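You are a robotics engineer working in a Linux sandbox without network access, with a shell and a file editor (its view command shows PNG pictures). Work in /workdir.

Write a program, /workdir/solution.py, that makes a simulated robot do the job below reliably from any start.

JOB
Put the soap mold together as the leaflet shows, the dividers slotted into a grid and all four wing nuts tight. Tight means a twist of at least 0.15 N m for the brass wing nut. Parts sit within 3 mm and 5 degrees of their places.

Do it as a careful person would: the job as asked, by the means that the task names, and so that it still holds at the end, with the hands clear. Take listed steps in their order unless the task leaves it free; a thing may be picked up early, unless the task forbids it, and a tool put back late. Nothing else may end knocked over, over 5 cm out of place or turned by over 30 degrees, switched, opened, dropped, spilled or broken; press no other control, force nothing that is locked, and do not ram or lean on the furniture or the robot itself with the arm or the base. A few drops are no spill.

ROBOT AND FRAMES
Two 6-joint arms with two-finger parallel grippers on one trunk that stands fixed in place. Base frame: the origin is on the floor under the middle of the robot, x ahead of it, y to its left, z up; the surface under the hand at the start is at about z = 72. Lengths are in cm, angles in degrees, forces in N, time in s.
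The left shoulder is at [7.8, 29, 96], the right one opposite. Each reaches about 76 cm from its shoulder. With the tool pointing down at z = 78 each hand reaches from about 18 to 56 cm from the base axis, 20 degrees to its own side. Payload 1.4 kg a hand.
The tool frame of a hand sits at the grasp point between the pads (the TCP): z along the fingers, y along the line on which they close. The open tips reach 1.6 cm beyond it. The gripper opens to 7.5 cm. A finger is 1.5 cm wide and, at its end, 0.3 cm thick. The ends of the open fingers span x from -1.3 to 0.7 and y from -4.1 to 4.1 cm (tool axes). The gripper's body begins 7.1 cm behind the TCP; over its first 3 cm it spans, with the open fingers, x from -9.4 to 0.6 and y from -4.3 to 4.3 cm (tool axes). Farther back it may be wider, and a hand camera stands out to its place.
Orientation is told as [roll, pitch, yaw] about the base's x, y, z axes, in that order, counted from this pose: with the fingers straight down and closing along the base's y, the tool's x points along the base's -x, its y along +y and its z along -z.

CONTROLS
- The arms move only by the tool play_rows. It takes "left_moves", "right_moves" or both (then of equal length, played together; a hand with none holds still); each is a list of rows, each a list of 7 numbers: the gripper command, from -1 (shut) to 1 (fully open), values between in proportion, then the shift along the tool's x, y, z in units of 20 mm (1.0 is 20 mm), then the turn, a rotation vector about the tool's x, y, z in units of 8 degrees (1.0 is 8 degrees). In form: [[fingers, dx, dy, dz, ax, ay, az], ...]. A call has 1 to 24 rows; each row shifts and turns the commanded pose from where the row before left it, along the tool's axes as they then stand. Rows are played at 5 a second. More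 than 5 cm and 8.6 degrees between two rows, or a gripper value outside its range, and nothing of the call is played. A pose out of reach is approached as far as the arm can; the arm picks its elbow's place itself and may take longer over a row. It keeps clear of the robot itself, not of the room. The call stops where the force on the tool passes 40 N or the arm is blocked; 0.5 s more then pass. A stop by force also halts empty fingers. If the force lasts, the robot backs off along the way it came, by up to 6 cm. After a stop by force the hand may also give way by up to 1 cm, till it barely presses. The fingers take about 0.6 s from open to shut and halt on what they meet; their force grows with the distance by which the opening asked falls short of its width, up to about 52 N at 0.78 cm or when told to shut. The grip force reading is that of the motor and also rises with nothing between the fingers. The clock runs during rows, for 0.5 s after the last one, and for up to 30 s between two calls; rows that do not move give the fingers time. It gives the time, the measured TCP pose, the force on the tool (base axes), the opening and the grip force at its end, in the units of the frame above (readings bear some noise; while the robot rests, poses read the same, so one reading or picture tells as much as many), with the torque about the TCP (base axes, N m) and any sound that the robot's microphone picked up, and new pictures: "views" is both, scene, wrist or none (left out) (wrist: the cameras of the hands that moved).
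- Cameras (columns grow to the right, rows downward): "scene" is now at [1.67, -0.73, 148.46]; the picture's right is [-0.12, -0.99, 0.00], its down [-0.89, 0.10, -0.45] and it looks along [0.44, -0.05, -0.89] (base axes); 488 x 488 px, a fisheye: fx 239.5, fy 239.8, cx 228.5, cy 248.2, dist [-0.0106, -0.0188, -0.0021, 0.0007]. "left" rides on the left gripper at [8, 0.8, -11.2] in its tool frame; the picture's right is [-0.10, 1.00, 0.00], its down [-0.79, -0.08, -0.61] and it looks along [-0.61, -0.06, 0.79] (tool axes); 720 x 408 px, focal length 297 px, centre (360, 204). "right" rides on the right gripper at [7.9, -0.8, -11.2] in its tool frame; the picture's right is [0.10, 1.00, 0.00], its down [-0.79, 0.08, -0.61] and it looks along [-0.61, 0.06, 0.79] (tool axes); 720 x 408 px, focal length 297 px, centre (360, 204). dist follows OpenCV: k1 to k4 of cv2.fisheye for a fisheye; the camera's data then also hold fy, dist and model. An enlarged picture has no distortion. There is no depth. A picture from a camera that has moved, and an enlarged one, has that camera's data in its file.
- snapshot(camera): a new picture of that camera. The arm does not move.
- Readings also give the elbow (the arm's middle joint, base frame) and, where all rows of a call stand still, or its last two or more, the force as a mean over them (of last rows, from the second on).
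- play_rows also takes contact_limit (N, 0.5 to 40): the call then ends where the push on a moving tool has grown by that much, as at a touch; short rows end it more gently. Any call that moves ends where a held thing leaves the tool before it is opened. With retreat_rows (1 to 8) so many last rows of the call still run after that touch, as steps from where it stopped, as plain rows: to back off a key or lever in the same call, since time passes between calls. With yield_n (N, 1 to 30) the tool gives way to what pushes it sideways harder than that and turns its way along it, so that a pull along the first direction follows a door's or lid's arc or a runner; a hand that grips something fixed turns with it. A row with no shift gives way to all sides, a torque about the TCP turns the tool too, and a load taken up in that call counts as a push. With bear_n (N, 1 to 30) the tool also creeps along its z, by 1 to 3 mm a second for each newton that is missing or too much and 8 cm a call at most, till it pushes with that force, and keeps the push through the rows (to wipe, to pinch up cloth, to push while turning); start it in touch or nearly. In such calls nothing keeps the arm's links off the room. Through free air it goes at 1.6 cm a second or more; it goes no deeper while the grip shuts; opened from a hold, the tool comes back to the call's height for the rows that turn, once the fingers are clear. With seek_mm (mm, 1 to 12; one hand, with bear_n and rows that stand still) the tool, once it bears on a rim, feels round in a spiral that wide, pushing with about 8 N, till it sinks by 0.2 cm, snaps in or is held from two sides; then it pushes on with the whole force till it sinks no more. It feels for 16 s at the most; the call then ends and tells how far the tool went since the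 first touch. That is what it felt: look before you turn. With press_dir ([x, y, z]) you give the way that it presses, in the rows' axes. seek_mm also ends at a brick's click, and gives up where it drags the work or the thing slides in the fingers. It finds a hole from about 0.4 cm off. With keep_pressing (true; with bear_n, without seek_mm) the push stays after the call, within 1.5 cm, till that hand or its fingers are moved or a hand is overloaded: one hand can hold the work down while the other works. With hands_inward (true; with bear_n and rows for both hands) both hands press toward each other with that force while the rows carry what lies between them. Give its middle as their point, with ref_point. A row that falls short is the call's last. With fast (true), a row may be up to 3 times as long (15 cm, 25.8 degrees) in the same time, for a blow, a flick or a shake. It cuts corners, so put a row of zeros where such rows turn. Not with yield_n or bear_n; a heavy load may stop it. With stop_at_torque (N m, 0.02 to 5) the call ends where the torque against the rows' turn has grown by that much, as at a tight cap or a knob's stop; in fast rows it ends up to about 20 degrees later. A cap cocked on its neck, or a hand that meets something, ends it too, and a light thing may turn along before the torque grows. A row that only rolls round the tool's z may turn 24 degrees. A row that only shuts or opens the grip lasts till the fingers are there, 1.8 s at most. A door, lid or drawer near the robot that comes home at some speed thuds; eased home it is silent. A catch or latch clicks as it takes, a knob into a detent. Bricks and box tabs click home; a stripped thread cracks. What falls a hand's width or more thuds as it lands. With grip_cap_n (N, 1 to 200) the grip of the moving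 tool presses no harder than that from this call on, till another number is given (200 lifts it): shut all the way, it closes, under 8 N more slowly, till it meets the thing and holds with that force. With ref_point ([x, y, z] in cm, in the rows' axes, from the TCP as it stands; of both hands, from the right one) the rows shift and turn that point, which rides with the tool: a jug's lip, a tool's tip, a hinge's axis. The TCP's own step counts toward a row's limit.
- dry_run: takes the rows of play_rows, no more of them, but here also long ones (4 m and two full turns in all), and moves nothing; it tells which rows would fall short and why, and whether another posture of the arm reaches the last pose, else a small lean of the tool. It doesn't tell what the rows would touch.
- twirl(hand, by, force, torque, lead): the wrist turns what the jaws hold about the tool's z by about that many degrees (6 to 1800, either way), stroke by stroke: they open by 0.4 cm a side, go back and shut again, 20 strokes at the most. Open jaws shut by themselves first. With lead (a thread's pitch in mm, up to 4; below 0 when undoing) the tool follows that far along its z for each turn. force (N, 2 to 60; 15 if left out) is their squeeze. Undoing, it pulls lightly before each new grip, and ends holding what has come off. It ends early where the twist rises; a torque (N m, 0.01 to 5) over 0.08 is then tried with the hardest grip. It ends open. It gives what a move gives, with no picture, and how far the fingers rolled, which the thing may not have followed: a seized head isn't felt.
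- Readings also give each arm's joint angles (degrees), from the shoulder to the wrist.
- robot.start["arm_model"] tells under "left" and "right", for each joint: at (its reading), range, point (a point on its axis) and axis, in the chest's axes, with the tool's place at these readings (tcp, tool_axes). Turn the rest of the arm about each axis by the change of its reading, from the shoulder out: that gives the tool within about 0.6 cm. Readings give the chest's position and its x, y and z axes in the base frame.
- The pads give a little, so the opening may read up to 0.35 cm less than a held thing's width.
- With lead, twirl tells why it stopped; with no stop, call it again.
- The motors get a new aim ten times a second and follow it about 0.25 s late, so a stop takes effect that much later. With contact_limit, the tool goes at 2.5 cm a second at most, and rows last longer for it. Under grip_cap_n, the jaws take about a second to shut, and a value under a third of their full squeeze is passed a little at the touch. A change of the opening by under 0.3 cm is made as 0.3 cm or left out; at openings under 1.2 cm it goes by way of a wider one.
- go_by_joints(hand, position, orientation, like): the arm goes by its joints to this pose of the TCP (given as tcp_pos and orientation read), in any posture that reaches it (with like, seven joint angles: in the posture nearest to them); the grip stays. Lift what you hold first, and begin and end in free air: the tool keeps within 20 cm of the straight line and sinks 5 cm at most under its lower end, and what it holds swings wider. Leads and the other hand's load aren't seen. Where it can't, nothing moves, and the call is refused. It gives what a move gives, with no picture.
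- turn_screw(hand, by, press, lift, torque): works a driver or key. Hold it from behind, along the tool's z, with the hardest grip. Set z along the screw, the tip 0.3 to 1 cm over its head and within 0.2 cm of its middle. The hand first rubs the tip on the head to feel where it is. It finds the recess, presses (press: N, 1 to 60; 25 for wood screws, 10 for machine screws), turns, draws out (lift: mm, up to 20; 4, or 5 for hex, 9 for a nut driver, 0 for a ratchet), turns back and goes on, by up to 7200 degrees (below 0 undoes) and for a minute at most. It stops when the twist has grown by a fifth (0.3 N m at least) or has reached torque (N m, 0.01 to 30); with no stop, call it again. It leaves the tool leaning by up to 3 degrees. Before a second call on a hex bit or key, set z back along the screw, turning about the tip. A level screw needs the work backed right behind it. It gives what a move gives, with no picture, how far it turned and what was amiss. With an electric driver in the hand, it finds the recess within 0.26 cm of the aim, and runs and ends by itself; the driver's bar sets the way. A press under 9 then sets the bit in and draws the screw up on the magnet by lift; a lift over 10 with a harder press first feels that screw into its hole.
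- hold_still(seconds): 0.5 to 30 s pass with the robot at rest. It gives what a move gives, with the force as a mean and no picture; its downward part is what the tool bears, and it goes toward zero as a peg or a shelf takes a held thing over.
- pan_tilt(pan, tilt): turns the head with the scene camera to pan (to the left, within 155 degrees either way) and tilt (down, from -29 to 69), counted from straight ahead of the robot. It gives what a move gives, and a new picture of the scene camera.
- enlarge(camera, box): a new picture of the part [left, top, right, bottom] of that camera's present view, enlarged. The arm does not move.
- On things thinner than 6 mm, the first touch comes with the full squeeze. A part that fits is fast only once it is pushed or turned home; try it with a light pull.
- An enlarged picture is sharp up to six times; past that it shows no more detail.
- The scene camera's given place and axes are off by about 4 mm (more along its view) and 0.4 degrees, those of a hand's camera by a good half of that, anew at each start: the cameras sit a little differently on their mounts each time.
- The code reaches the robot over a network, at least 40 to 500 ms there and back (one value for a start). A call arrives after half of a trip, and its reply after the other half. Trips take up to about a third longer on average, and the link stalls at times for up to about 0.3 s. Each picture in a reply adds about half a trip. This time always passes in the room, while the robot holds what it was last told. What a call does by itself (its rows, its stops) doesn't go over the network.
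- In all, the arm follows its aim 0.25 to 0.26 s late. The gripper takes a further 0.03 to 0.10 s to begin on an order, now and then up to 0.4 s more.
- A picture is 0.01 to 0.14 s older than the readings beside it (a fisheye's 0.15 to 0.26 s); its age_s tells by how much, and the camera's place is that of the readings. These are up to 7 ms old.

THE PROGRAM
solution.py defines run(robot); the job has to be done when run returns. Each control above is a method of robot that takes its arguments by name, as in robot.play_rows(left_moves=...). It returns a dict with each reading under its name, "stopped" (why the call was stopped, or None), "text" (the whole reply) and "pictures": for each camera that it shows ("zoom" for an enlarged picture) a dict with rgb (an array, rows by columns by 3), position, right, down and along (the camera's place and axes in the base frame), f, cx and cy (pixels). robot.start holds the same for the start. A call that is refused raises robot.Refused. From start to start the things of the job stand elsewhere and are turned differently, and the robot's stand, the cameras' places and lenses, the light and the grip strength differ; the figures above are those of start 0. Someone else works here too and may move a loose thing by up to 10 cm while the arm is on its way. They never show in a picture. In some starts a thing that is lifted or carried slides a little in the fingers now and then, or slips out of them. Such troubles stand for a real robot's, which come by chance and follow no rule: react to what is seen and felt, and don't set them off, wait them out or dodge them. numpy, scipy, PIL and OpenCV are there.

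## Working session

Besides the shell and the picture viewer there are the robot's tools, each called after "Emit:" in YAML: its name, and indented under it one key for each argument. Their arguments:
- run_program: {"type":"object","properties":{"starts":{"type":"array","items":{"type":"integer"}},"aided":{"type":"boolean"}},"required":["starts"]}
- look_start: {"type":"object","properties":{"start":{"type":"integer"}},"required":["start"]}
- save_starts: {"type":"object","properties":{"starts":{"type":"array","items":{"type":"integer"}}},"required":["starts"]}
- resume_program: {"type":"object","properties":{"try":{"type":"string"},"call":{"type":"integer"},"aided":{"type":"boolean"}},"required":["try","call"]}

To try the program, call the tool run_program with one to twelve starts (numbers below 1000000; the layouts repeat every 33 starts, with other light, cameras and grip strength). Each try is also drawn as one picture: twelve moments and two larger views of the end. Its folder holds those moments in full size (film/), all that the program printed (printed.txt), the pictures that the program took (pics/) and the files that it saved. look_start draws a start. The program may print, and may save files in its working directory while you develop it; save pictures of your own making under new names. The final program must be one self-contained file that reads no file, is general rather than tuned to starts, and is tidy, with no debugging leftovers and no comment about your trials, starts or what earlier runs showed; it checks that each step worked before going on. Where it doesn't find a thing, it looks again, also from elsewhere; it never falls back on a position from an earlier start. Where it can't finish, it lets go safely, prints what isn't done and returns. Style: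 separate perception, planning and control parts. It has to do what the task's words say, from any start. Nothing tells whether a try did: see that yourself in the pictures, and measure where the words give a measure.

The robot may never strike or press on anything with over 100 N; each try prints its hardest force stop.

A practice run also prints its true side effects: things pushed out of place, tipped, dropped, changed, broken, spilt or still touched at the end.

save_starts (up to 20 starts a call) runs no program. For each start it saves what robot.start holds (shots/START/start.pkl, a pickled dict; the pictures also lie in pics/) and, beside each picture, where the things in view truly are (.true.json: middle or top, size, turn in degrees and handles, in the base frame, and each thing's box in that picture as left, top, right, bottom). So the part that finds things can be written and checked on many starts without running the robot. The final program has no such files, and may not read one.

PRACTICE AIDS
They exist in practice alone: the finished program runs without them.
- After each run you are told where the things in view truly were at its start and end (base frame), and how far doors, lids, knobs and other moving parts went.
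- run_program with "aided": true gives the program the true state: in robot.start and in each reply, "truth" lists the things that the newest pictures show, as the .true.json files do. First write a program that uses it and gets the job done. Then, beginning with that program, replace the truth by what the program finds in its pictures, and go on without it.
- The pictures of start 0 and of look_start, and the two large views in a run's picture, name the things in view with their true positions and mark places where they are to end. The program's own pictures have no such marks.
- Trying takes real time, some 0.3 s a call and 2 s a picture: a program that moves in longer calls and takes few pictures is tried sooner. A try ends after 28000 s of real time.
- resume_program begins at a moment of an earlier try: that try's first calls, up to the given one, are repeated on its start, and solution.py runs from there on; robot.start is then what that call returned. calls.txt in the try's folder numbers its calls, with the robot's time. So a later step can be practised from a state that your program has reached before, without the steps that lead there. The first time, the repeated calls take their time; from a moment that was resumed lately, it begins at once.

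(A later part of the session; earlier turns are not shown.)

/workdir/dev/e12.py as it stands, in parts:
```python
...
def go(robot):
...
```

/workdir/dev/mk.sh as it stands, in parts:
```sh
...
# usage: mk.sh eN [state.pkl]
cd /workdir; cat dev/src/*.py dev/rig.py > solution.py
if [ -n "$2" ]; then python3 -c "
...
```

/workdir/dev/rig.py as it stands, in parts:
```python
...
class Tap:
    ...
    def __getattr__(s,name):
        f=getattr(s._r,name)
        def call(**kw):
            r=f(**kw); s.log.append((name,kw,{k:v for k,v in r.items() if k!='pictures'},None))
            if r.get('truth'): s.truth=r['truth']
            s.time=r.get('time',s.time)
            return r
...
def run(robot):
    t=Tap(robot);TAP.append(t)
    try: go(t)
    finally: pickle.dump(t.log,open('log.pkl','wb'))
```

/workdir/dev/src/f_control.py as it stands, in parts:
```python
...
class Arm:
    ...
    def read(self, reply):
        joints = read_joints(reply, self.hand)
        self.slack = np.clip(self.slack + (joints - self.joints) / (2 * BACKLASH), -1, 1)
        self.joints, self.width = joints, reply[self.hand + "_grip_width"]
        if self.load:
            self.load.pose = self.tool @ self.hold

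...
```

```bash
cd /workdir; sed -n 290,560p dev/src/e_plan.py
```

```text
        """For each goal and grasp, the cost of fitting the part."""
        cost = np.tile(grasp_cost(self.kind, grasps, True), (len(self.goals[arm]), 1))
        steady = np.isfinite(cost)
        tools = (np.array(self.goals[arm]).reshape(-1, 1, 4, 4) @ grasps)[steady]
        cost[steady] += pose_cost(arm, self.later, tools, self.opening - 0.4, (0, HANDLING[self.kind].levels[0] + 1))
        return cost

    def _free_rests(self):
        """Poses on the table at which the body has room all round."""
        ways = [np.eye(3), NUT_LYING] if self.kind == "nut" else [np.eye(3)]
        homes = np.array([rest_pose(self.kind, turn(Z * yaw * DEG) @ way) for way in ways for yaw in range(0, 360, 20)])
        spots = np.array([(x, y, 0) for x in np.arange(*self.AREA[0], 3.0) for y in np.arange(*self.AREA[1], 3.0)])
        rests = moved(np.broadcast_to(homes, (len(spots), *homes.shape)), spots[:, None])
        points = carried(rests, box_points(self.body.shape, 3.0))
        points[..., 2] = TABLE_Z
        room = np.min([terrain.clearance(points) for terrain in (self.terrain, self.later)], 0).min(-1)
        free = (room > 1.5) & (points[..., 0].min(-1) > 16.5) & (np.abs(points[..., 1] + 4).max(-1) < 55)
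        for outline in self.keep_free:
            free &= ~within(outline, points).any(-1)
        usable = np.nonzero(free.any(1))[0]
        chosen, apart = [], np.full(len(usable), 8.0)
        worth = np.minimum(room[usable], 3).mean(1) / 3 * free[usable].mean(1) ** 0.3
        while len(chosen) < min(len(usable), 45):
            chosen.append(usable[np.argmax(apart * worth)])
            apart = np.minimum(apart, np.linalg.norm(spots[usable] - spots[chosen[-1]], axis=1))
        return rests[chosen][free[chosen]], shortage(room[chosen][free[chosen]] - 1.5, 1.5) * 0.5

    def _setting_down(self, arm, grasps, terrain):
        tools = resting_tools(self.kind, self.rests, grasps)
        return pose_cost(arm, terrain, tools, self.opening, (0, 3)) + self.cramped[:, None] + self.SET_DOWN

    def _explore(self):
        """Works out what it costs to finish from each rest, and with each grasp in hand."""
        if self.rests is not None:
            return
        self.rests, self.cramped = self._free_rests()
        self.resting, self.holding = np.full(len(self.rests), np.inf), np.full_like(self.finish, np.inf)
        if self.kind.endswith("divider") or not len(self.rests):
            self.rests, self.cramped, self.resting = self.rests[:0], self.cramped[:0], self.resting[:0]
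            return
        taking = np.array([pose_cost(arm, self.later, self.rests[:, None] @ self.grasps, self.opening + 0.6, (0, 3))
                           for arm in self.arms])
        leaving = taking + self.cramped[:, None] + self.SET_DOWN
        if self.kind == "nut" or self.later is not self.terrain:
            leaving = np.array([self._setting_down(arm, self.grasps, self.terrain) for arm in self.arms])
        taking += grasp_cost(self.kind, self.grasps, False)
        for _ in range(3):
            self.resting = (taking + np.minimum(self.finish, self.holding)[:, None]).min((0, 2))
            self.holding = (leaving + self.resting[:, None]).min(1)

    def _best_pick(self, onward, skews, skew_costs):
        """The cheapest pick, given the cost of going on with each arm and grasp."""
        tools = self.body.pose @ self.grasps
        pivots = carried(tools, GRIP_POINT[None])[:, 0]
        turns = Rotation.from_rotvec(skews).as_matrix()[:, None]
        askew = np.tile(tools, (len(skews), 1, 1, 1))
        askew[..., :3, :3] = turns @ tools[:, :3, :3]
        askew[..., :3, 3] = pivots + (turns @ (tools[:, :3, 3] - pivots)[..., None])[..., 0]
        base = onward[:, None] + skew_costs[:, None] + grasp_cost(self.kind, self.grasps, False)
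        guess = base + np.array([reach_cost(arm, askew, (0, 2)) for arm in self.arms])
        best, least = None, np.inf
        for index in np.argsort(guess, axis=None)[:1500]:
            a, s, g = np.unravel_index(index, guess.shape)
            if not guess[a, s, g] < least:
                break
            pick = Pick(self.arms[a], self.body, self.grasps[g], skews[s])
            cost = base[a, s, g] + pick.cost(self.terrain)
            if cost < least:
                best, least = pick, cost
        return least, best

    def pick(self, clearing=False):
        """The cost of the whole route and its first pick; clearing says that the body is only to be put aside."""
        straight = np.zeros((1, 3)), np.zeros(1)
        cost, pick = (np.inf, None) if clearing else self._best_pick(self.finish, *straight)
        if cost > self.SET_DOWN:
            self._explore()
            cost, pick = self._best_pick(self.holding if clearing else np.minimum(self.finish, self.holding), *straight)
        if cost > 3 * self.SET_DOWN + 2:
            onward = self.holding + self.SET_DOWN * (self.kind == "nut")
            cost, pick = min((cost, pick), self._best_pick(onward, *skews_for(self.body)), key=lambda pair: pair[0])
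        return cost, pick

    def place(self, arm, grasp, clearing=False, upright=None):
        """Where to take the held body: its pose there, the tool's pose, and whether that is a goal.

        With upright, the body is only set down, standing (True) or lying (False).
        """
        fitting = self._fitting(arm, grasp[None])[:, 0] + (np.inf if clearing or upright is not None else 0)
        least = fitting.min(initial=np.inf)
        if least > self.SET_DOWN:
            self._explore()
            cost = self._setting_down(arm, grasp[None], self.terrain)[:, 0] + self.resting
            if upright is not None:
                cost[(self.rests[:, 2, 2] > 0.9) != upright] = np.inf
            cost += 0.004 * np.linalg.norm(self.rests[:, :3, 3] - self.body.position, axis=1)
            if cost.min(initial=np.inf) < least:
                rest = self.rests[cost.argmin()]
                return rest, resting_tools(self.kind, rest[None], grasp[None])[0, 0], False
        if not np.isfinite(least):
            raise Trouble(f"no place to take the {self.kind} to")
        goal = self.goals[arm][fitting.argmin()]
        return goal, goal @ grasp, True


def within(outline, points):
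    """Which points lie inside a convex outline, seen from above."""
    planes = ConvexHull(outline).equations
    return (points[..., :2] @ planes[:, :2].T + planes[:, 2] < 0).all(-1)


def grown(outline, margin):
    ring = margin * np.array([(np.cos(a), np.sin(a)) for a in np.arange(8) * np.pi / 4])
    return cv2.convexHull((outline[:, None] + ring).reshape(-1, 2).astype(np.float32))[:, 0]


# ---- the screwing stroke ----

STROKE_START, STROKE_END = -100 * DEG, 100 * DEG      # the last joint's angles; between them a nut turns in


def upright_tool(arm, position, wrist):
    """The tool pointing straight down at a position, with the last joint at an angle."""
    tool = frame(position, TOOL_DOWN)
    for _ in range(6):
        joints = arm.model.joints_for(tool)
        if np.isnan(joints).any():
            joints = arm.model.joints_for(blend(tool, frame(SHOULDER * (1, arm.side, 1), tool[:3, :3]), 0.3))
        tool = frame(position, turn(Z * np.nan_to_num(wrap(wrist - joints[5]))) @ tool[:3, :3])
    return tool


def stroke_cost(arm, position):
    wrists = np.linspace(STROKE_START, STROKE_END, 5)
    return float(reach_cost(arm, np.array([upright_tool(arm, position, w) for w in wrists]), (0, 3)).max())


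def goals_for(arms, kind, seats):
    """For each arm, the poses at which it may bring a part to one of some seats."""
    if kind != "nut":
        return {arm: [pose for seat in seats for pose in seat] for arm in arms}
    goals = {arm: [] for arm in arms}
    for arm, seat in itertools.product(arms, seats):
        position = seat[0][:3, 3]
        if stroke_cost(arm, position + Z * 2) < 0.5:
            tool = upright_tool(arm, position + Z * 2, -STROKE_START)
            goals[arm] += [flat(*position, yaw_of(tool) + side * np.pi / 2) for side in both(1)]
    return goals


# ---- drawing the base within reach ----

def base_place_cost(arms, pose):
    """How awkward it is to reach all seats with the base at a pose."""
    cost = sum(min(stroke_cost(arm, apply(pose, seat[0][:3, 3] + 2 * Z)) for arm in arms) for seat in seats_of("nut"))
    for kind in HANDLING.keys() - {"nut"}:
        steady = GRASPS[kind][grasp_cost(kind, GRASPS[kind], True) < 0.3]
        for seat in seats_of(kind):
            tools = (pose @ np.array(seat))[:, None] @ steady
            costs = [np.min(reach_cost(arm, tools, (0, HANDLING[kind].levels[0] + 1))
                            + grasp_cost(kind, steady, True)) for arm in arms]
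            cost += min(costs) + 0.3 * min(max(costs), 1)
    return cost


def corridor(base, goal):
    """The ground that the base sweeps on its way to a goal."""
    return cv2.convexHull(np.vstack([footprint(base), footprint(Body("base", goal))]))[:, 0]


def in_the_way(things, base, goal):
    """The things that the base would push on its way, or that would lie too near it to be taken."""
    def blocks(body):
        near = {"nut": 3.5, "bar": 2.0}.get(body.kind, 0.7)
        zones = grown(corridor(base, goal), 0.6), grown(footprint(Body("base", goal)), near)
        return any(cv2.intersectConvexConvex(zone, footprint(body))[0] > 0.05 for zone in zones)
    return [body for body in things if body is not base and blocks(body)]


def stud_grasp(arm, terrain, base, goal):
    """The cost of drawing the base to a goal by the near stud on an arm's side, and the grasp in the base's axes."""
    options = []
    for tilt, yaw in itertools.product(np.arange(0, 46, 7.5) * DEG, np.array([0, -15, 15, -30]) * DEG * arm.side):
        axes = turn(Z * yaw) @ turn(Y * -tilt) @ TOOL_DOWN
        grasp = frame(np.array([-STUD_X, arm.side * STUD_Y, STUD_TOP - 3.0]) - axes @ GRIP_POINT, axes)
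        tools = np.array([blend(base.pose, goal, share) @ grasp for share in np.linspace(0, 1, 6)])
        options.append((pose_cost(arm, terrain, tools, 2.6, (0, 3)).max() + 0.5 * (tilt + abs(yaw)), grasp))
    return min(options, key=lambda option: option[0])


def base_goal(arms, things, base):
    """Where to draw the base, so that all seats can be reached and little has to be put aside first."""
    terrain = Terrain([body for body in things if body is not base])
    options = []
    for x, y in itertools.product(np.arange(32, 43, 2.0), base.position[1] + np.arange(-9, 10, 1.5)):
        goal = flat(x, y, TABLE_Z)
        kinds = [body.kind for body in in_the_way(things, base, goal)]
        burden = sum({"nut": 0.1, "bar": 1.0, "short wall": 1.0, "long wall": 1.2}.get(kind, 20) for kind in kinds)
        options.append((burden + 0.03 * length(goal[:3, 3] - base.position), x, y))
    best, least = None, np.inf
    for burden, x, y in sorted(options):
        goal = flat(x, y, TABLE_Z)
        if burden < least:
            burden += base_place_cost(arms, goal)
        if burden < least:
            burden += 0.5 * sum(stud_grasp(arm, terrain, base, goal)[0] for arm in arms)
        if burden < least:
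            best, least = goal, burden
    if best is None:
        raise Trouble("there is no way to draw the base within reach")
    return best


# ---- ways through the air ----

def joint_line(start, end, step=2.0 * DEG):
    return np.linspace(start, end, int(np.abs(end - start).max() / step) + 2)


def way_through_air(arm, terrain, goal):
    """Legs of joint angles that lead an arm, with its load, up, across and down to other joint angles."""
    load = apply(arm.hold, box_points(arm.load.shape, 1.2)) if arm.load else np.zeros((0, 3))
    opening = max(arm.width, arm.opening)

    def room(path):
        tools = np.array([arm.model.tool(joints) for joints in path])
        points = carried(tools, load)
        under = np.minimum(terrain.clearance(points), points[..., 2] - TABLE_Z).min(1, initial=3) - 0.2
        return np.minimum(np.minimum(terrain.room(tools, opening), under), tools[:, 2, 3] - TABLE_Z - 1.6)

    def raised(joints, height, back):
        """The way from some joint angles up to a height, drawing in toward the shoulder as far as is needed."""
        tool = arm.model.tool(joints)
        inward = unit((SHOULDER * (1, arm.side, 1) - tool[:3, 3]) * (1, 1, 0))
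        up = max(height - tool[2, 3], 0)
        for pull in back + np.array([0, 2, 4, 7, 11]):
            path = arm.model.joints_for(np.array([shifted(tool, (Z * up + inward * pull) * share)
                                                  for share in np.linspace(0, 1, int(up + pull) + 2)]))
            if joint_margin(path).min() > min(joint_margin(joints), 2 * DEG) - 1 * DEG:
                return path
        return np.array([joints, joints])

    options = []
    for height, back in ((0, 0), (81, 0), (85, 0), (88, 0), (91, 0), (95, 0), (100, 0), (88, 6), (94, 8), (102, 10)):
        up, down = raised(arm.joints, height, back), raised(goal, height, back)[::-1]
        legs = up, joint_line(up[-1], down[0]), down
        first, across, last = (room(leg) for leg in legs)
        spare = min(first.min() - min(first[0], 0.3), last.min() - min(last[-1], 0.3), across.min() - 1.0)
        if spare > -0.15:
            return legs
        options.append((spare, legs))
    spare, legs = max(options, key=lambda option: option[0])
    if spare < -1.0:
        raise Trouble(f"the {arm.hand} arm finds no free way")
    return legs
```

```bash
cd /workdir; cat dev/src/f_control.py dev/src/g_calib.py
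```

```text
# ======================================================================================
# Control: moving the soft arms and looking through their cameras
# ======================================================================================

LAG = np.array([0.25, 0.55, 0.3, 0.3, 0.3, 0.35]) * DEG     # how far friction holds a joint behind its command
SCATTER = 0.12 * DEG                                        # how unevenly a joint comes to rest
BACKLASH = 0.08 * DEG
ROWS_PER_CALL = 24
JOINT_CHOICES = [np.array(choice) for choice in itertools.product((False, True), repeat=6)]


class Arm:
    """What is known of one arm: its readings, its command and what it holds."""

    def __init__(self, hand, reply):
        self.hand, self.side = hand, HANDS[hand]
        self.model = ArmModel(self.side)
        self.joints = read_joints(reply, hand)
        self.command = self.joints.copy()
        self.drive = np.zeros(6)          # the way in which each joint was last driven, from -1 to 1
        self.slack = np.zeros(6)          # the side of its backlash on which each joint stands
        self.trim = np.eye(4)             # what the last look added to the model's tool pose
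        self.picture = reply["pictures"][hand]
        self.mount = inverse(Chain(self.joints, self.side).tool) @ told_pose(self.picture)
        self.width = self.opening = reply[hand + "_grip_width"]
        self.load = self.hold = None      # the held body, and its pose in the tool's axes

    @property
    def true_joints(self):
        return self.joints - BACKLASH * self.slack

    @property
    def tool(self):
        return self.trim @ self.model.tool(self.true_joints)

    def joints_for(self, tools):
        return self.model.joints_for(inverse(self.trim) @ tools)

    def read(self, reply):
        joints = read_joints(reply, self.hand)
        self.slack = np.clip(self.slack + (joints - self.joints) / (2 * BACKLASH), -1, 1)
        self.joints, self.width = joints, reply[self.hand + "_grip_width"]
        if self.load:
            self.load.pose = self.tool @ self.hold

    def bodies(self):
        """The arm as it stands, for telling what it hides from the head camera."""
        places = apply(self.model.shoulder, Chain(self.joints + self.model.offsets, self.side).places)
        links = [Body("robot", frame(a, tool_axes(b - a, Y + 0.01 * X)), shape)
                 for a, b, shape in zip(places[1:], places[2:], ARM_LINKS)]
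        return links + gripper_bodies(self.tool, self.width) + [Body("robot", self.tool, CAMERA_STICK)]

    def row_to(self, command):
        step = inverse(Chain(self.command, self.side).tool) @ Chain(command, self.side).tool
        self.command = command
        fingers = np.clip(2 * self.opening / FULL_OPENING - 1, -1, 1)
        return [float(v) for v in (fingers, *step[:3, 3] / 2, *turn_of(step[:3, :3]) / (8 * DEG))]

    def commands_along(self, path):
        """Commands that lead the joints along a path, ahead of them by their friction."""
        commands, before = [], self.joints
        for joints in path:
            self.drive = np.clip(self.drive + (joints - before) / SCATTER, -1, 1)
            commands.append(joints + self.drive * LAG)
            before = joints
        return commands

    def learn_command(self, moved):
        """After a move in free air the readings show where the command stands."""
        miss = self.joints + self.drive * LAG - self.command
        self.command = self.command + miss * moved * np.where(np.abs(miss) > 4 * SCATTER, 0.85, 0.35)

    def best_step(self, goal, point, weights):
        """The joint turns that bring the tool nearest to a goal; a joint that turns also adds its scatter."""
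        tool = self.tool
        miss = twist_between(tool, goal)
        miss[:3] = apply(goal @ inverse(tool), point) - point
        rates = Chain(self.true_joints + self.model.offsets, self.side).rates(
            apply(inverse(self.trim @ self.model.shoulder), point)) * weights[:, None]
        best, least = None, np.inf
        for choice in JOINT_CHOICES:
            step = np.zeros(6)
            step[choice] = np.linalg.lstsq(rates[:, choice], miss * weights, rcond=None)[0]
            cost = ((rates @ step - miss * weights) ** 2).sum() + ((rates[:, choice] * SCATTER) ** 2).sum()
            if cost < least:
                best, least = step, cost
        return best, length(miss * weights)


def spaced(side, waypoints, pace, degrees=7.5):
    """Joint angles through waypoints, a row apart at a pace in cm per row, easing in and out."""
    waypoints = np.array(waypoints)
    if np.isnan(waypoints).any():
        raise Trouble("a path leaves the arm's reach")
    dense = [waypoints[0]]
    for a, b in zip(waypoints, waypoints[1:]):
        dense += list(np.linspace(a, b, int(np.abs(b - a).max() / (4 * DEG)) + 2)[1:])
    tools = [Chain(joints, side).tool for joints in dense]
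    steps = [twist_between(a, b) for a, b in zip(tools, tools[1:])]
    times = np.cumsum([0] + [max(length(s[:3]) / pace, length(s[3:]) / (degrees * DEG), 1e-6) for s in steps])
    count = int(np.ceil(times[-1])) + (times[-1] > 3)
    speeds = np.ones(max(count, 1))
    if times[-1] > 3:
        speeds[[0, -1]] = 0.5
    moments = np.cumsum(speeds) / speeds.sum() * times[-1]
    return list(np.column_stack([np.interp(moments, times, column) for column in np.array(dense).T]))


class Rig:
    """The robot: two arms and the head camera."""

    HEAD_TILT = 58
    OVERVIEW = ([68, 175, 218, 325], [158, 175, 308, 325], [250, 175, 400, 325])

    def __init__(self, robot):
        self.robot, self.reply = robot, robot.start
        self.arms = [Arm(hand, robot.start) for hand in HANDS]
        self.head_error = np.eye(4)
        self.fisheye = robot.start["pictures"]["scene"]

    def _read(self, reply):
        self.reply = reply
        for arm in self.arms:
            arm.read(reply)
        return reply

    def send(self, commands, **options):
        """Plays joint commands for one arm or both; tells whether they ran without a stop."""
        rows = {arm: [] for arm in commands}
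        for i in range(max(len(path) for path in commands.values())):
            goals = {arm: path[min(i, len(path) - 1)] for arm, path in commands.items()}
            steps = [twist_between(Chain(arm.command, arm.side).tool, Chain(goal, arm.side).tool)
                     for arm, goal in goals.items()]
            pieces = int(max(max(length(s[:3]) / 4.6, length(s[3:]) / (8.2 * DEG)) for s in steps)) + 1
            for arm, goal in goals.items():
                rows[arm] += [arm.row_to(joints) for joints in np.linspace(arm.command, goal, pieces + 1)[1:]]
        count = len(next(iter(rows.values())))
        for first in range(0, count, ROWS_PER_CALL):
            moves = {arm.hand + "_moves": rows[arm][first:first + ROWS_PER_CALL] for arm in commands}
            last = first + ROWS_PER_CALL >= count
            given = {key: value for key, value in options.items() if last or key != "views"}
            if self._read(self.robot.play_rows(**moves, **given))["stopped"]:
                for arm in commands:
                    arm.command, arm.drive = arm.joints.copy(), np.zeros(6)
                return False
        return True

    def follow(self, paths, free=True, **options):
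        """Leads arms along paths of joint angles; free says that they touch nothing."""
        before = {arm: arm.joints for arm in paths}
        done = self.send({arm: arm.commands_along(path) for arm, path in paths.items()}, **options)
        if done and free:
            for arm in paths:
                arm.learn_command(np.abs(arm.joints - before[arm]) > 3 * SCATTER)
        return done

    def line_path(self, arm, goals, pace):
        """Joint angles along straight lines from where the tool is through some poses."""
        poses = [arm.tool]
        for goal in goals:
            start, twist = poses[-1], twist_between(poses[-1], goal)
            count = int(max(length(twist[:3]) / 1.5, length(twist[3:]) / (6 * DEG))) + 1
            poses += [blend(start, goal, (i + 1) / count) for i in range(count)]
        return spaced(arm.side, [arm.joints, *arm.joints_for(np.array(poses[1:]))], pace)

    def line(self, arm, *goals, pace=1.5, free=True, **options):
        return self.follow({arm: self.line_path(arm, goals, pace)}, free, **options)

    def settle(self, arm, goal, point, tolerances, tries=5):
        """Nudges single joints till a point of the tool is within tolerances of its place at the goal."""
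        local = apply(inverse(arm.tool), point)
        for _ in range(tries):
            step, miss = arm.best_step(goal, apply(arm.tool, local), 1 / np.array(tolerances))
            if miss < 1.2 or not step.any():
                break
            before, moved = arm.joints, step != 0
            arm.drive = np.where(moved, np.sign(step), 0.5 * arm.drive)
            backlash = moved * BACKLASH * (arm.drive - arm.slack)
            self.send({arm: [before + step + backlash + arm.drive * LAG]})
            arm.learn_command(moved * np.where(np.abs(arm.joints - before) > SCATTER, 1, 0.7))

    def set_opening(self, arms, opening, **options):
        """Opens the fingers to a width, or shuts them."""
        for arm in arms:
            arm.opening = opening
        self.send({arm: [arm.command] for arm in arms}, **options)

    # ---- cameras ----

    def hand_view(self, arm, picture=None):
        picture = picture or self.robot.snapshot(camera=arm.hand)["pictures"][arm.hand]
        return View(picture, arm.tool @ arm.mount, gripper_bodies(arm.tool, arm.width))

    def close_view(self, arm, point, span):
        """An enlarged picture of a hand's camera that shows a span in cm round a point."""
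        whole = View(arm.picture, arm.tool @ arm.mount)
        pixel, depth = whole.project(point)
        half = np.clip(span * whole.f / depth / whole.size[1], 1 / 6, 0.9) * whole.size / 2
        middle = np.clip(pixel, half, whole.size - half)
        box = [int(v) for v in (*(middle - half), *(middle + half))]
        return self.hand_view(arm, self.robot.enlarge(camera=arm.hand, box=box)["pictures"]["zoom"])

    def aim_head(self, pan=0):
        self.fisheye = self._read(self.robot.pan_tilt(pan=pan, tilt=self.HEAD_TILT))["pictures"]["scene"]

    def head_view(self, box):
        picture = self.robot.enlarge(camera="scene", box=[int(v) for v in box])["pictures"]["zoom"]
        return View(picture, self.head_error @ told_pose(picture), [b for arm in self.arms for b in arm.bodies()])

    def head_view_of(self, point, span):
        """An enlarged picture of the head camera that shows a span in cm round a point."""
        local = apply(inverse(self.head_error @ told_pose(self.fisheye)), point)
        middle = unit(local[:2]) * angle_between(local, Z) * self.fisheye["f"] + (self.fisheye["cx"], self.fisheye["cy"])
        half = max(span / 2 / length(local) * self.fisheye["f"], 41)
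        return self.head_view([*(middle - half), *(middle + half)])

    def overview(self):
        return [self.head_view(box) for box in self.OVERVIEW]


# ======================================================================================
# Calibration: what the cameras tell about the arms
# ======================================================================================

# Postures of the left arm, as joint angles in degrees.
PARKED = (71, 9, 7, -16, 0, -11)
TOUR = [(7, 19, 11, -30, 0, 78), (-4, 15, 24, -67, 0, 60), (12, 12, 24, -36, 0, 0), (10, 50, -38, -18, -31, -43),
        (-14, 48, -33, -10, 0, 0), (-14, 22, 2, -24, 0, -90), (-8, 12, 20, -45, 22, -70), (-28, 16, 14, -30, 0, 9)]


def posture(degrees, side):
    return np.multiply(degrees, (side, 1, 1, 1, side, side)) * DEG


def calibrate_mount(arm, views):
    """Finds the camera's place on the hand from the fingers, which alone stay sharp in the mean picture."""
    sideways = frame((0, 0, 300), turn(Y * np.pi / 2))
    mean = dict(views[0].picture, rgb=np.mean([view.rgb for view in views], 0))
    view = View(mean, sideways @ arm.mount)
    fingers = [Body("finger", sideways @ frame((0, side * arm.width / 2, 0)),
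                    finger_shape(side, FINGER, FINGER_SECTIONS[:3])) for side in both(1)]
    match = fit([view], fingers, [Freedom([view], view.eye, spread_of(0.3, 0.2))], searches=2, gap=3.0)
    arm.mount = inverse(sideways) @ view.pose
    return match.quality()


def calibrate(rig, things, head_views):
    """Shows the table to both hand cameras in several postures and fits cameras, things and arm models."""
    sights = {arm: [] for arm in rig.arms}
    for place in TOUR:
        paths = {arm: spaced(arm.side, [arm.joints, posture(place, arm.side)], 3.5)
                 for arm in rig.arms}
        rig.follow({arm: path + path[-1:] for arm, path in paths.items()}, views="wrist")
        for arm in rig.arms:
            sights[arm].append((arm.true_joints, rig.hand_view(arm, rig.reply["pictures"][arm.hand])))
    targets = [body for body in things if body.kind not in ROUGH_KINDS]
    for arm in rig.arms:
        calibrate_mount(arm, [view for _, view in sights[arm]])
        good = []
        for joints, view in sights[arm]:
            model = ArmModel.learnt(arm.side, [(q, v.pose @ inverse(arm.mount)) for q, v in good]) \
                if good else arm.model
            tool = model.tool(joints)
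            view = View(view.picture, tool @ arm.mount, gripper_bodies(tool, arm.width))
            spread = spread_of(0.5, 1.5) if len(good) > 1 else spread_of(0.8, (2.5, 2.5, 4))
            match = fit([view], targets, [Freedom([view], tool[:3, 3], spread)], things, searches=3, gap=8.0)
            if match.quality() > 0.3 and match.support() > 50:
                good.append((joints, view))
        if len(good) < 4:
            raise Trouble(f"the {arm.hand} camera does not make out the kit")
        sights[arm] = good
    hand_views = [view for arm in rig.arms for _, view in sights[arm]]
    for _ in range(2):
        freedoms = [Freedom(head_views, head_views[0].eye, spread_of(0.5, 0.5))] \
            + [Freedom([view], view.eye, spread_of(0.5, 1.0)) for view in hand_views] \
            + [sliding(group, 0.5, 5 if group[0].kind == "nut" else 1) for group in rigid_groups(things)]
        fit(head_views + hand_views, targets, freedoms, things, searches=0, gap=8.0)
    rig.head_error = head_views[0].pose @ inverse(head_views[0].told)
    for arm in rig.arms:
        arm.model = ArmModel.learnt(arm.side, [(q, view.pose @ inverse(arm.mount)) for q, view in sights[arm]])
    return sights
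```

```bash
cd /workdir; cat dev/src/h_skills.py dev/e12.py
```

```text
# ======================================================================================
# Control: taking, setting down and fitting parts
# ======================================================================================

class Astray(Trouble):
    """A thing is not where it was believed to be."""


class Bench:
    """What is known of the things on the table."""

    def __init__(self, things):
        self.things, self.base, self.fitted = things, things[0], []

    def groups(self):
        """Bodies that move together."""
        mold = [self.base] + self.fitted
        return [mold] + rigid_groups([body for body in self.things if body not in mold])

    def loose(self, kind):
        return [body for body in self.things if body.kind == kind and body not in self.fitted]

    def free_seats(self, kind, base_pose=None):
        base_pose = self.base.pose if base_pose is None else base_pose
        taken = [apply(inverse(self.base.pose), body.position) for body in self.fitted if body.kind == kind]
        return [[base_pose @ pose for pose in seat] for seat in seats_of(kind)
                if all(length(seat[0][:2, 3] - place[:2]) > 1.5 for place in taken)]

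    def terrain(self, *without):
        return Terrain([body for body in self.things if body not in without])


def clamped(hold, kind):
    """A part's pose in the tool's axes once the jaws have centred it and turned it square to themselves."""
    normal = hold[:3, 0 if kind == "nut" else 1]
    aim = Y * np.sign(normal[1])
    hold = twisted(hold, np.r_[0, 0, 0, unit(np.cross(normal, aim)) * angle_between(normal, aim)], GRIP_POINT)
    return shifted(hold, -Y * hold[1, 3])


def feet(body, pose=None):
    """The two ends of a part's lower edge."""
    reach = 0.0 if body.kind == "nut" else body.shape.high[0] - 1.0
    return apply(body.pose if pose is None else pose, [(x, 0, body.shape.low[2]) for x in both(reach)])


class Hands:
    """The robot's ways of handling parts, each checked by sight and by feel."""

    SQUEEZE = {"nut": 25, "white divider": 40, "green divider": 40}

    def __init__(self, rig, bench):
        self.rig, self.bench = rig, bench

    # ---- looking ----

    def look(self, arm, unsure=None, slack=(0.4, 3), head=False, close=None):
        """Fits the hand, its load and the things near it to new pictures.

        A body that is unsure may be off by the slack, in cm and degrees. Close is a point to enlarge.
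        """
        bench, hand = self.bench, Body("robot", arm.tool, PALM)
        views = [self.rig.hand_view(arm)] + ([self.rig.close_view(arm, close, 7)] if close is not None else [])
        load = [arm.load] if arm.load else []
        main = [Freedom(views + [hand] + load, hand.position, spread_of(0.25, 0.5))]
        if load:
            main.append(Freedom(load, apply(hand.pose, GRIP_POINT),
                                spread_of((0.35, 0.04, 0.35), (0.4, 3.5, 0.4), hand.pose[:3, :3])))
        groups = [[body for body in group if body is not arm.load] for group in bench.groups()]
        groups = [g for g in groups if any(b.kind not in ROUGH_KINDS and length(b.position - hand.position) < 32 for b in g)]
        main += [sliding(group, *slack) for group in groups if unsure in group]
        others = [sliding(group, 0.15, 4 if group[0].kind == "nut" else 0.5) for group in groups if unsure not in group]
        if head:
            middle = (arm.load or bench.base).position
            views.append(self.rig.head_view_of(0.6 * middle + 0.4 * bench.base.position, 36))
            main.append(Freedom(views[-1:], views[-1].eye, spread_of(0.15, 0.15)))
        targets = load + [body for group in groups for body in group if body.kind not in ROUGH_KINDS]
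        fit(views, targets, main, bench.things, searches=2, gap=6.0)
        match = fit(views, targets, main + others, bench.things, searches=0, gap=5.0)
        arm.trim = hand.pose @ inverse(arm.model.tool(arm.true_joints))
        if load:
            arm.hold = inverse(hand.pose) @ arm.load.pose
        self.views = views
        return match

    # ---- moving ----

    def _check(self, arm, done):
        if arm.load and arm.width < 0.12:
            raise Astray(f"the {arm.load.kind} has slipped out of the fingers")
        if not done:
            raise Trouble(f"the {arm.hand} arm was stopped: {self.rig.reply['stopped']}")

    def line(self, arm, *goals, **options):
        self._check(arm, self.rig.line(arm, *goals, **options))

    def _fly(self, arm, joints):
        legs = way_through_air(arm, self.bench.terrain(arm.load), joints)
        path = [step for leg, pace in zip(legs, (2.0, 3.0, 2.0)) if np.abs(leg[-1] - leg[0]).max() > 0.002
                for step in spaced(arm.side, leg, pace)]
        if path:
            self._check(arm, self.rig.follow({arm: path}))

    def park(self, arm):
        parked = posture(PARKED, arm.side)
        if np.abs(arm.joints - parked).max() > 5 * DEG:
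            arm.trim = np.eye(4)
            self._fly(arm, parked)

    def travel(self, arm, tool, alone=True):
        """Takes a hand through the air to a pose, with the other arm out of the way."""
        for other in self.rig.arms:
            if other is not arm and alone:
                self.park(other)
        if length(arm.tool[:3, 3] - tool[:3, 3]) > 8:
            arm.trim = np.eye(4)
        self._fly(arm, arm.joints_for(tool))

    def back_off(self, arm, distance=3.5):
        """Draws the hand up from where it is, leaning toward its own axis as far as the reach asks."""
        tool = arm.tool
        for lean in (0.5, 1, 3):
            goal = shifted(tool, distance * unit(Z - lean * tool[:3, 2]))
            if joint_margin(arm.joints_for(goal)) > 0:
                break
        self.line(arm, goal)

    def let_go(self, arm, opening):
        arm.load = arm.hold = None
        self.rig.set_opening([arm], opening)

    # ---- taking and setting down ----

    def take(self, pick):
        """Takes a body and lifts it a little. Tells False if a look has shown that the pick must be planned anew."""
        arm, body, rig = pick.arm, pick.body, self.rig
        arm.opening = pick.opening
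        self.travel(arm, pick.before(pick.tool))
        planned, small = body.pose, body.kind == "nut"
        match = self.look(arm, body, (0.4, 10 if small else 2.5), close=body.position if small else None)
        report("take", arm.hand, body.kind, round(match.quality(body), 2), tw(planned, body.pose), "skew", pick.skew / DEG)
        if match.quality(body) < LEAST_QUALITY:
            body.pose = planned
            raise Astray(f"the {body.kind} is not where it was")
        if body.kind.endswith("wall"):
            face_grooves(self.views, body, self.bench.things)
        change = twist_between(planned, body.pose)
        if length(change[:3]) > 1.0 or length(change[3:]) > 12 * DEG:
            return False
        tool = pick.tool
        self.line(arm, pick.before(tool), blend(tool, pick.before(tool), 0.2), pace=1.2)
        low = apply(tool, PAD)[:, 2].min() < TABLE_Z + 0.25
        if small:
            rig.settle(arm, blend(tool, pick.before(tool), 0.2), arm.tool[:3, 3], [0.12, 0.12, 0.3] + [1.5 * DEG] * 3, 3)
        self.line(arm, shifted(tool, -Z * (0.35 if low else 0.05)), pace=0.6, free=not low)
        report("  down", tw(tool, arm.tool))
        rig.set_opening([arm], 0, grip_cap_n=self.SQUEEZE.get(body.kind, 200))
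        report("  shut", arm.width, tw(tool, arm.tool))
        if arm.width < 0.12 or (not pick.skewed and abs(arm.width - HANDLING[body.kind].thickness) > 0.5):
            self.let_go(arm, pick.opening)
            self.back_off(arm)
            raise Astray(f"the fingers did not close on the {body.kind}")
        turned = twisted(body.pose, np.r_[0, 0, 0, pick.skew], apply(tool, GRIP_POINT))
        arm.load, arm.hold = body, clamped(inverse(arm.tool) @ turned, body.kind)
        self.line(arm, shifted(arm.tool, Z * 2.0), pace=0.8)
        return True

    def set_down(self, arm, rest, grasp):
        """Sets the load down on the table and finds out how it has come to rest."""
        body = arm.load
        tool = resting_tools(body.kind, rest[None], grasp[None])[0, 0]
        self.travel(arm, shifted(tool, Z * 2.0))
        self.line(arm, shifted(tool, Z * 0.4), pace=0.8)
        self.line(arm, shifted(tool, -Z * 0.4), pace=0.4, free=False)
        report("  set", tw(tool, arm.tool))
        landed = body.pose
        self.let_go(arm, min(arm.width + 2.0, FULL_OPENING))
        self.back_off(arm)
        body.pose = shifted(rest, (landed[:3, 3] - rest[:3, 3]) * (1, 1, 0))
        small, planned = body.kind == "nut", body.pose
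        match = self.look(arm, body, (0.4, 10 if small else 2.5), close=body.position if small else None)
        report("  lies", round(match.quality(body), 2), tw(planned, body.pose))
        if match.quality(body) < LEAST_QUALITY:
            raise Astray(f"the {body.kind} has not stayed as it was set down")

    # ---- drawing the base ----

    def draw_base(self, goal):
        """Draws the base to a goal with both hands on its near studs."""
        rig, base = self.rig, self.bench.base
        grasps = {arm: stud_grasp(arm, self.bench.terrain(base), base, goal)[1] for arm in rig.arms}
        for arm in rig.arms:
            self.park(arm)
        for arm, grasp in grasps.items():
            arm.opening = 2.6
            self.travel(arm, shifted(base.pose @ grasp, Z * 5), alone=False)
            if self.look(arm, base, (0.3, 1)).quality(base) < LEAST_QUALITY:
                raise Astray("the base is not where it was")
        for arm, grasp in grasps.items():
            self.line(arm, shifted(base.pose @ grasp, Z * 4.5), base.pose @ grasp, pace=1.2)
        rig.set_opening(rig.arms, 0, grip_cap_n=15)
        report("studs", [arm.width for arm in rig.arms])
        if min(arm.width for arm in rig.arms) > 0.2:
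            holds = {arm: inverse(base.pose) @ arm.tool for arm in rig.arms}
            count = int(length(goal[:3, 3] - base.position) / 1.0) + 2
            poses = np.array([blend(base.pose, goal, share) for share in np.linspace(0, 1, count)[1:]])
            rig.follow({arm: list(arm.joints_for(poses @ holds[arm])) for arm in rig.arms}, free=False)
            for arm in rig.arms:
                report("drawn", tw(goal @ holds[arm], arm.tool), rig.reply[arm.hand + "_ft_force"])
            studs = [apply(arm.tool @ inverse(holds[arm]), (-STUD_X, arm.side * STUD_Y, 0)) for arm in rig.arms]
            yaw = np.arctan2(*(studs[0] - studs[1])[1::-1]) - np.pi / 2
            base.pose = flat(*np.mean(studs, 0)[:2], TABLE_Z, yaw) @ frame(X * STUD_X)
            rig.follow({arm: [arm.joints] for arm in rig.arms}, free=False)
        rig.set_opening(rig.arms, 2.6)
        for arm in rig.arms:
            self.line(arm, shifted(arm.tool, Z * 5.5))
        planned = base.pose
        match = self.look(rig.arms[0], base, (0.4, 1), head=True)
        report("base", round(match.quality(base), 2), tw(planned, base.pose), tw(goal, base.pose))

    # ---- fitting ----

    def align(self, arm, seat, height):
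        """Brings the load over its seat, given in the base's axes, till the pictures agree."""
        body, base = arm.load, self.bench.base
        small = body.kind == "nut"
        for _ in range(4):
            match = self.look(arm, base, (0.2, 0.5), head=True, close=body.position if small else None)
            goal = shifted(base.pose @ seat, Z * height)
            miss = feet(body) - feet(body, goal)
            report("  align", round(match.quality(body), 2), round(match.quality(base), 2), miss.ravel(), tw(inverse(arm.hold), self.grasp)[[0, 2, 4]], truth_miss(self, arm))
            if match.quality(body) < 0.6 * LEAST_QUALITY:
                raise Astray(f"the {body.kind} is not seen in the fingers")
            far = np.abs(miss).max() > 0.5
            if np.abs(miss[:, :2]).max() < 0.1 and not far:
                return
            tool = goal @ inverse(arm.hold)
            if far:
                self.line(arm, tool, pace=0.8)
            lever = max(length(np.diff(feet(body), axis=0)) / 2, 2.0)
            rig_tolerances = [0.05, 0.05, 0.15, 0.6 * DEG, 0.6 * DEG, 0.05 / lever]
            self.rig.settle(arm, tool, feet(body).mean(0), rig_tolerances)
            report("  settled", (feet(body) - feet(body, goal)).ravel())
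            if not far:
                return

    def lower(self, arm, seat, height, wiggle=0.0):
        """Lowers the load to a height over its seat; with a wiggle, it feels about sideways on the way."""
        body = arm.load
        goal = shifted(self.bench.base.pose @ seat, Z * height)
        poses = [goal]
        if wiggle:
            lever = max(length(np.diff(feet(body), axis=0)) / 2, 2.0)
            for angle in np.linspace(0, 4 * np.pi, 17):
                size = wiggle * np.sin(np.clip(angle / 4 + 0.3, 0, np.pi)) ** 0.5
                poses.append(goal @ flat(size * np.cos(angle), size * np.sin(angle), 0, 0.6 * size / lever * np.sin(1.5 * angle)))
            poses.append(goal)
        tools = np.array(poses) @ inverse(arm.hold)
        path = self.rig.line_path(arm, tools[:1], 0.5) + list(arm.joints_for(tools[1:]))
        self._check(arm, self.rig.follow({arm: path}, free=False))

    def height_over(self, body, seat):
        """How high the higher end of a part is over its seat."""
        return float((feet(body) - feet(body, self.bench.base.pose @ seat))[:, 2].max())

    def fit_in(self, arm, goal):
        """Lowers the load into its seat, lets go of it and checks that it sits there."""
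        body, base = arm.load, self.bench.base
        seat, levels = inverse(base.pose) @ goal, HANDLING[body.kind].levels
        self.grasp = inverse(arm.hold)
        self.travel(arm, shifted(goal @ inverse(arm.hold), Z * (levels[0] + 1.2)))
        for attempt in range(4):
            self.align(arm, seat, levels[0] + 0.45)
            if all(self._pass(arm, seat, level - 1.4, level - 0.5) for level in levels) \
                    and self._pass(arm, seat, -0.8, 0.2):
                break
            self.line(arm, shifted(arm.tool, Z * (levels[0] + 1.0 - self.height_over(body, seat))), pace=0.7)
        else:
            raise Trouble(f"the {body.kind} does not go into its seat")
        self.let_go(arm, arm.width + 1.2)
        body.pose = base.pose @ seat
        self.bench.fitted.append(body)
        self.back_off(arm)

    def _pass(self, arm, seat, aim, enough):
        """Lowers the load toward a height till both its ends are seen low enough."""
        body = arm.load
        for wiggle in (0, 0.2, 0.35):
            self.lower(arm, seat, aim, wiggle)
            felt = self.height_over(body, seat)
            match = self.look(arm, self.bench.base, (0.2, 0.5), head=True)
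            miss = feet(body) - feet(body, self.bench.base.pose @ seat)
            report("  pass", round(aim, 1), wiggle, "felt %.2f" % felt, round(match.quality(body), 2), miss.ravel(), tw(inverse(arm.hold), self.grasp)[[0, 2, 4]], self.rig.reply[arm.hand + "_ft_force"], truth_miss(self, arm))
            if self.height_over(body, seat) < enough:
                return True
        return False


def resurvey(hands):
    rig,bench=hands.rig,hands.bench
    for a in rig.arms:
        if a.load: hands.let_go(a,4)
        hands.park(a)
    V=rig.overview();T=[b for b in bench.things if b.kind not in ROUGH_KINDS]
    m=fit(V,T,[sliding(g,.15,.5) for g in bench.groups()],bench.things,searches=0,gap=3)
    lost=[b for b in T if m.quality(b)<.2 and b not in bench.fitted];report('lost',[(b.kind,round(m.quality(b),2)) for b in lost])
    known=[b for b in bench.things if b not in lost];table=TableMap(V)
    for b in lost:
        f=find_nuts(table,known,1) if b.kind=='nut' else find_standing(table,b.kind,DARK if b.kind=='bar' else PINE,known,1)
        if f: b.pose=f[0].pose;known.append(b);report('found',b.kind,b.position)
def bring(hands,body,route,clearing=False):
    for n in range(8):
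        try:
            r=route();cost,p=r.pick(clearing)
            if p is None: raise Trouble('no pick')
            if not hands.take(p): continue
            a=p.arm
            if not(p.skewed and body.kind=='nut'):
                m=hands.look(a,close=body.position if body.kind=='nut' else None);report('  held',round(m.quality(body),2),tw(p.grasp,inverse(a.hold)),true_of(body))
            pose,tool,fin=r.place(a,inverse(a.hold),clearing)
            if fin: return a,pose
            hands.set_down(a,pose,inverse(a.hold));report('  true',true_of(body))
            if clearing: return
        except Astray as e:
            report('ASTRAY',e);resurvey(hands)
def go(robot):
    rig=Rig(robot)
    rig.follow({a:spaced(a.side,[a.joints,posture(PARKED,a.side)],3.5) for a in rig.arms})
    rig.aim_head();V=rig.overview();things=survey(V)
    calibrate(rig,things,V)
    bench=Bench(things);hands=Hands(rig,bench);base=bench.base;arms=rig.arms
    save_state(rig,bench,'calibrated')
    goal=base_goal(arms,things,base);future=Body('base',goal)
    while in_the_way(things,base,goal):
        block=in_the_way(things,base,goal);b=block[0]
        bring(hands,b,lambda:Route(arms,b,goals_for(arms,b.kind,bench.free_seats(b.kind,goal)),bench.terrain(b),Terrain([future]+[t for t in things[1:] if t not in block]),[grown(corridor(base,goal),2),grown(footprint(future),4.5)]),True)
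    save_state(rig,bench,'cleared')
    hands.draw_base(goal)
    save_state(rig,bench,'drawn')
```

```bash
cd /workdir; python3 - <<'E'
s=open('dev/rig.py').read()
s=s.replace("""        def call(**kw):
            r=f(**kw);""","""        def call(**kw):
            if len(s.log)>MAX_CALLS[0] or time.time()-T0>MAX_WALL[0]: raise Budget('%d calls %.0f s wall'%(len(s.log),time.time()-T0))
            r=f(**kw);""")
s=s.replace("TAP=[]\n","TAP=[];MAX_CALLS=[500];MAX_WALL=[1500];T0=time.time()\nclass Budget(BaseException): pass\n")
s=s.replace("""    try: go(t)
    finally:""","""    try: go(t)
    except Budget as e: print('BUDGET',e)
    finally: print('wall %.0f s, cpu %.0f s, %d calls'%(time.time()-T0,time.process_time(),len(t.log)));""").replace("""len(t.log)));pickle""","len(t.log))); pickle")
open('dev/rig.py','w').write(s)
E
tail -8 dev/rig.py
cd runs/017_start11; ls | grep -v '^look_' | head -20; ls pics | wc -l
mkdir keep; for f in $(ls | grep '^look_' | sort | head -12); do mv $f keep/; done; find . -maxdepth 1 -name 'look_*' -delete; mv keep/* .; rmdir keep
ls pics | sort -n | tail -n +200 | sed 's/^/pics\//' | xargs rm -f; rm -f log.pkl; head -200 printed.txt > p2; mv p2 printed.txt; head -200 calls.txt > c2; mv c2 calls.txt; du -sh . ; cd ../017_start0; ls; cat printed.txt
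```

```text
        a.picture=dict(a.picture,rgb=np.zeros(a.picture['rgb'],np.uint8))
        a.load=None if d['load'] is None else bench.things[d['load']];rig.arms.append(a)
    return rig,bench
def run(robot):
    t=Tap(robot);TAP.append(t)
    try: go(t)
    except Budget as e: print('BUDGET',e)
    finally: print('wall %.0f s, cpu %.0f s, %d calls'%(time.time()-T0,time.process_time(),len(t.log))); pickle.dump(t.log,open('log.pkl','wb'))
calls.txt
film
film.png
pics
printed.txt
solution.py
state_0013_calibrated.pkl
25156
37M	.
calls.txt
film
film.png
log.pkl
look_0017_0.jpg
look_0017_1.jpg
look_0024_0.jpg
look_0024_1.jpg
look_0032_0.jpg
look_0032_1.jpg
look_0036_0.jpg
look_0036_1.jpg
look_0043_0.jpg
look_0043_1.jpg
look_0051_0.jpg
look_0051_1.jpg
look_0054_0.jpg
look_0054_1.jpg
pics
printed.txt
solution.py
state_0013_calibrated.pkl
17 55s take left nut 0.3 [-0.05 -0.04  0.   -0.   -0.   -2.31] skew [0. 0. 0.]
20 60s   down [ 0.15 -0.04  0.14 -0.21 -0.23  0.04]
21 62s   shut 3.29 [ 0.03 -0.13  0.14 -0.01 -0.34  0.02]
24 63s   held 0.33 [-0.01  0.11  0.08 -1.05  0.05  0.06] {'name': 'brass wing nut', 'centre': [36.7, 5.0, 74.4], 'size': [3.4, 1.5, 1.9], 'yaw': 27.0, 'tilt': 90, 'foot_top_z': [73.7, 75.2]}
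28 74s   set [ 0.02 -0.06 -0.03  0.11 -0.16 -0.06]
32 76s   lies 0.29 [ 0.33 -0.06  0.   -0.    0.   -3.17]
32 76s   true {'name': 'brass wing nut', 'centre': [30.1, 20.5, 72.7], 'size': [3.4, 1.5, 1.9], 'yaw': 179.0, 'tilt': 90, 'foot_top_z': [71.5, 74.0]}
36 88s take right nut 0.28 [-0.04 -0.04  0.   -0.    0.   -2.96] skew [0. 0. 0.]
39 92s   down [ 0.07  0.1  -0.07  0.16 -0.34  0.15]
40 94s   shut 3.29 [ 0.31  0.03 -0.09 -0.2  -0.75 -0.03]
43 96s   held 0.31 [-0.03 -0.03 -0.46  2.41  0.16  0.24] {'name': 'brass wing nut', 'centre': [35.7, -20.2, 74.9], 'size': [3.4, 1.5, 1.9], 'yaw': -95.0, 'tilt': 90, 'foot_top_z': [74.1, 75.6]}
47 105s   set [ 0.39  0.08  0.29 -0.47 -1.1   0.3 ]
51 108s   lies 0.39 [-0.03  0.08  0.    0.    0.    0.07]
51 108s   true {'name': 'brass wing nut', 'centre': [33.2, -25.1, 73.0], 'size': [3.4, 1.5, 1.9], 'yaw': 20.0, 'tilt': 0, 'foot_top_z': [72.0, 73.9]}
54 114s take right nut 0.28 [ 0.39 -0.05  0.   -0.    0.   -0.32] skew [0. 0. 0.]
56 117s   down [-0.   -0.06 -0.12 -0.15 -0.37  0.22]
57 119s   shut 3.17 [ 0.1   0.12 -0.16  0.32 -0.41  0.09]
Traceback (most recent call last):
  File "solution.py", line 2167, in run
    try: go(t)
         ~~^^^
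  File "solution.py", line 2207, in go
    bring(hands,b,lambda:Route(arms,b,goals_for(arms,b.kind,bench.free_seats(b.kind,goal)),bench.terrain(b),Terrain([future]+[t for t in things[1:] if t not in block]),[grown(corridor(base,goal),2),grown(footprint(future),4.5)]),True)
    ~~~~~^^^^^^^^^^^^^^^^^^^^^^^^^^^^^^^^^^^^^^^^^^^^^^^^^^^^^^^^^^^^^^^^^^^^^^^^^^^^^^^^^^^^^^^^^^^^^^^^^^^^^^^^^^^^^^^^^^^^^^^^^^^^^^^^^^^^^^^^^^^^^^^^^^^^^^^^^^^^^^^^^^^^^^^^^^^^^^^^^^^^^^^^^^^^^^^^^^^^^^^^^^^^^^^^^^^^^^^^^^^^^^^^^
  File "solution.py", line 2187, in bring
    if not hands.take(p): continue
           ~~~~~~~~~~^^^
  File "solution.py", line 1971, in take
    self.line(arm, shifted(arm.tool, Z * 2.0), pace=0.8)
    ~~~~~~~~~^^^^^^^^^^^^^^^^^^^^^^^^^^^^^^^^^^^^^^^^^^^
  File "solution.py", line 1901, in line
    self._check(arm, self.rig.line(arm, *goals, **options))
    ~~~~~~~~~~~^^^^^^^^^^^^^^^^^^^^^^^^^^^^^^^^^^^^^^^^^^^^
  File "solution.py", line 1898, in _check
    raise Trouble(f"the {arm.hand} arm was stopped: {self.rig.reply['stopped']}")
<run_path>.Trouble: the right arm was stopped: stopped in row 3 (right hand): the held thing left the tool; the commanded pose is now the measured one
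```

```bash
cd /workdir; cat dev/mont.py; cd runs/017_start0; python3 - <<'E'
import cv2,numpy as np
fs=['look_0017_1.jpg','look_0024_1.jpg','look_0032_1.jpg','look_0036_1.jpg','look_0051_1.jpg','look_0054_1.jpg']
ims=[cv2.imread(f) for f in fs];print([i.shape for i in ims])
ims=[cv2.resize(i,(720,408)) for i in ims]
cv2.imwrite('/tmp/m.png',np.vstack([np.hstack(ims[i:i+2]) for i in range(0,6,2)]))
E
ls pics | head -80 | tr '\n' ' '
```

```text
import sys,cv2,numpy as np
def mont(files,out,cols,scale=1.0):
    ims=[cv2.imread(f) if isinstance(f,str) else f for f in files]
    ims=[cv2.resize(i,None,fx=scale,fy=scale,interpolation=cv2.INTER_CUBIC if scale>1 else cv2.INTER_AREA) for i in ims]
    h=max(i.shape[0] for i in ims);w=max(i.shape[1] for i in ims)
    rows=(len(ims)+cols-1)//cols
    M=np.zeros((rows*h,cols*w,3),np.uint8)
    for k,i in enumerate(ims):
        M[k//cols*h:k//cols*h+i.shape[0],k%cols*w:k%cols*w+i.shape[1]]=i
        if isinstance(files[k],str): cv2.putText(M,files[k].split('/')[-1][:-4],(k%cols*w+3,k//cols*h+14),0,0.45,(0,255,255),1)
    cv2.imwrite(out,M)
if __name__=='__main__':
    mont(sys.argv[4:],sys.argv[1],int(sys.argv[2]),float(sys.argv[3]))
[(408, 720, 3), (408, 720, 3), (408, 720, 3), (408, 720, 3), (408, 720, 3), (408, 720, 3)]
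000_left.json 000_left.png 000_right.json 000_right.png 000_scene.json 000_scene.png 002_scene.json 002_scene.png 003_zoom.json 003_zoom.png 004_zoom.json 004_zoom.png 005_zoom.json 005_zoom.png 006_left.json 006_left.png 006_right.json 006_right.png 008_left.json 008_left.png 008_right.json 008_right.png 009_left.json 009_left.png 009_right.json 009_right.png 011_left.json 011_left.png 011_right.json 011_right.png 012_left.json 012_left.png 012_right.json 012_right.png 014_left.json 014_left.png 014_right.json 014_right.png 015_left.json 015_left.png 015_right.json 015_right.png 017_left.json 017_left.png 017_right.json 017_right.png 021_left.json 021_left.png 022_zoom.json 022_zoom.png 029_left.json 029_left.png 030_zoom.json 030_zoom.png 039_left.json 039_left.png 040_zoom.json 040_zoom.png 045_right.json 045_right.png 046_zoom.json 046_zoom.png 053_right.json 053_right.png 054_zoom.json 054_zoom.png 063_right.json 063_right.png 064_zoom.json 064_zoom.png 066_right.json 066_right.png 068_zoom.json 068_zoom.png 
```

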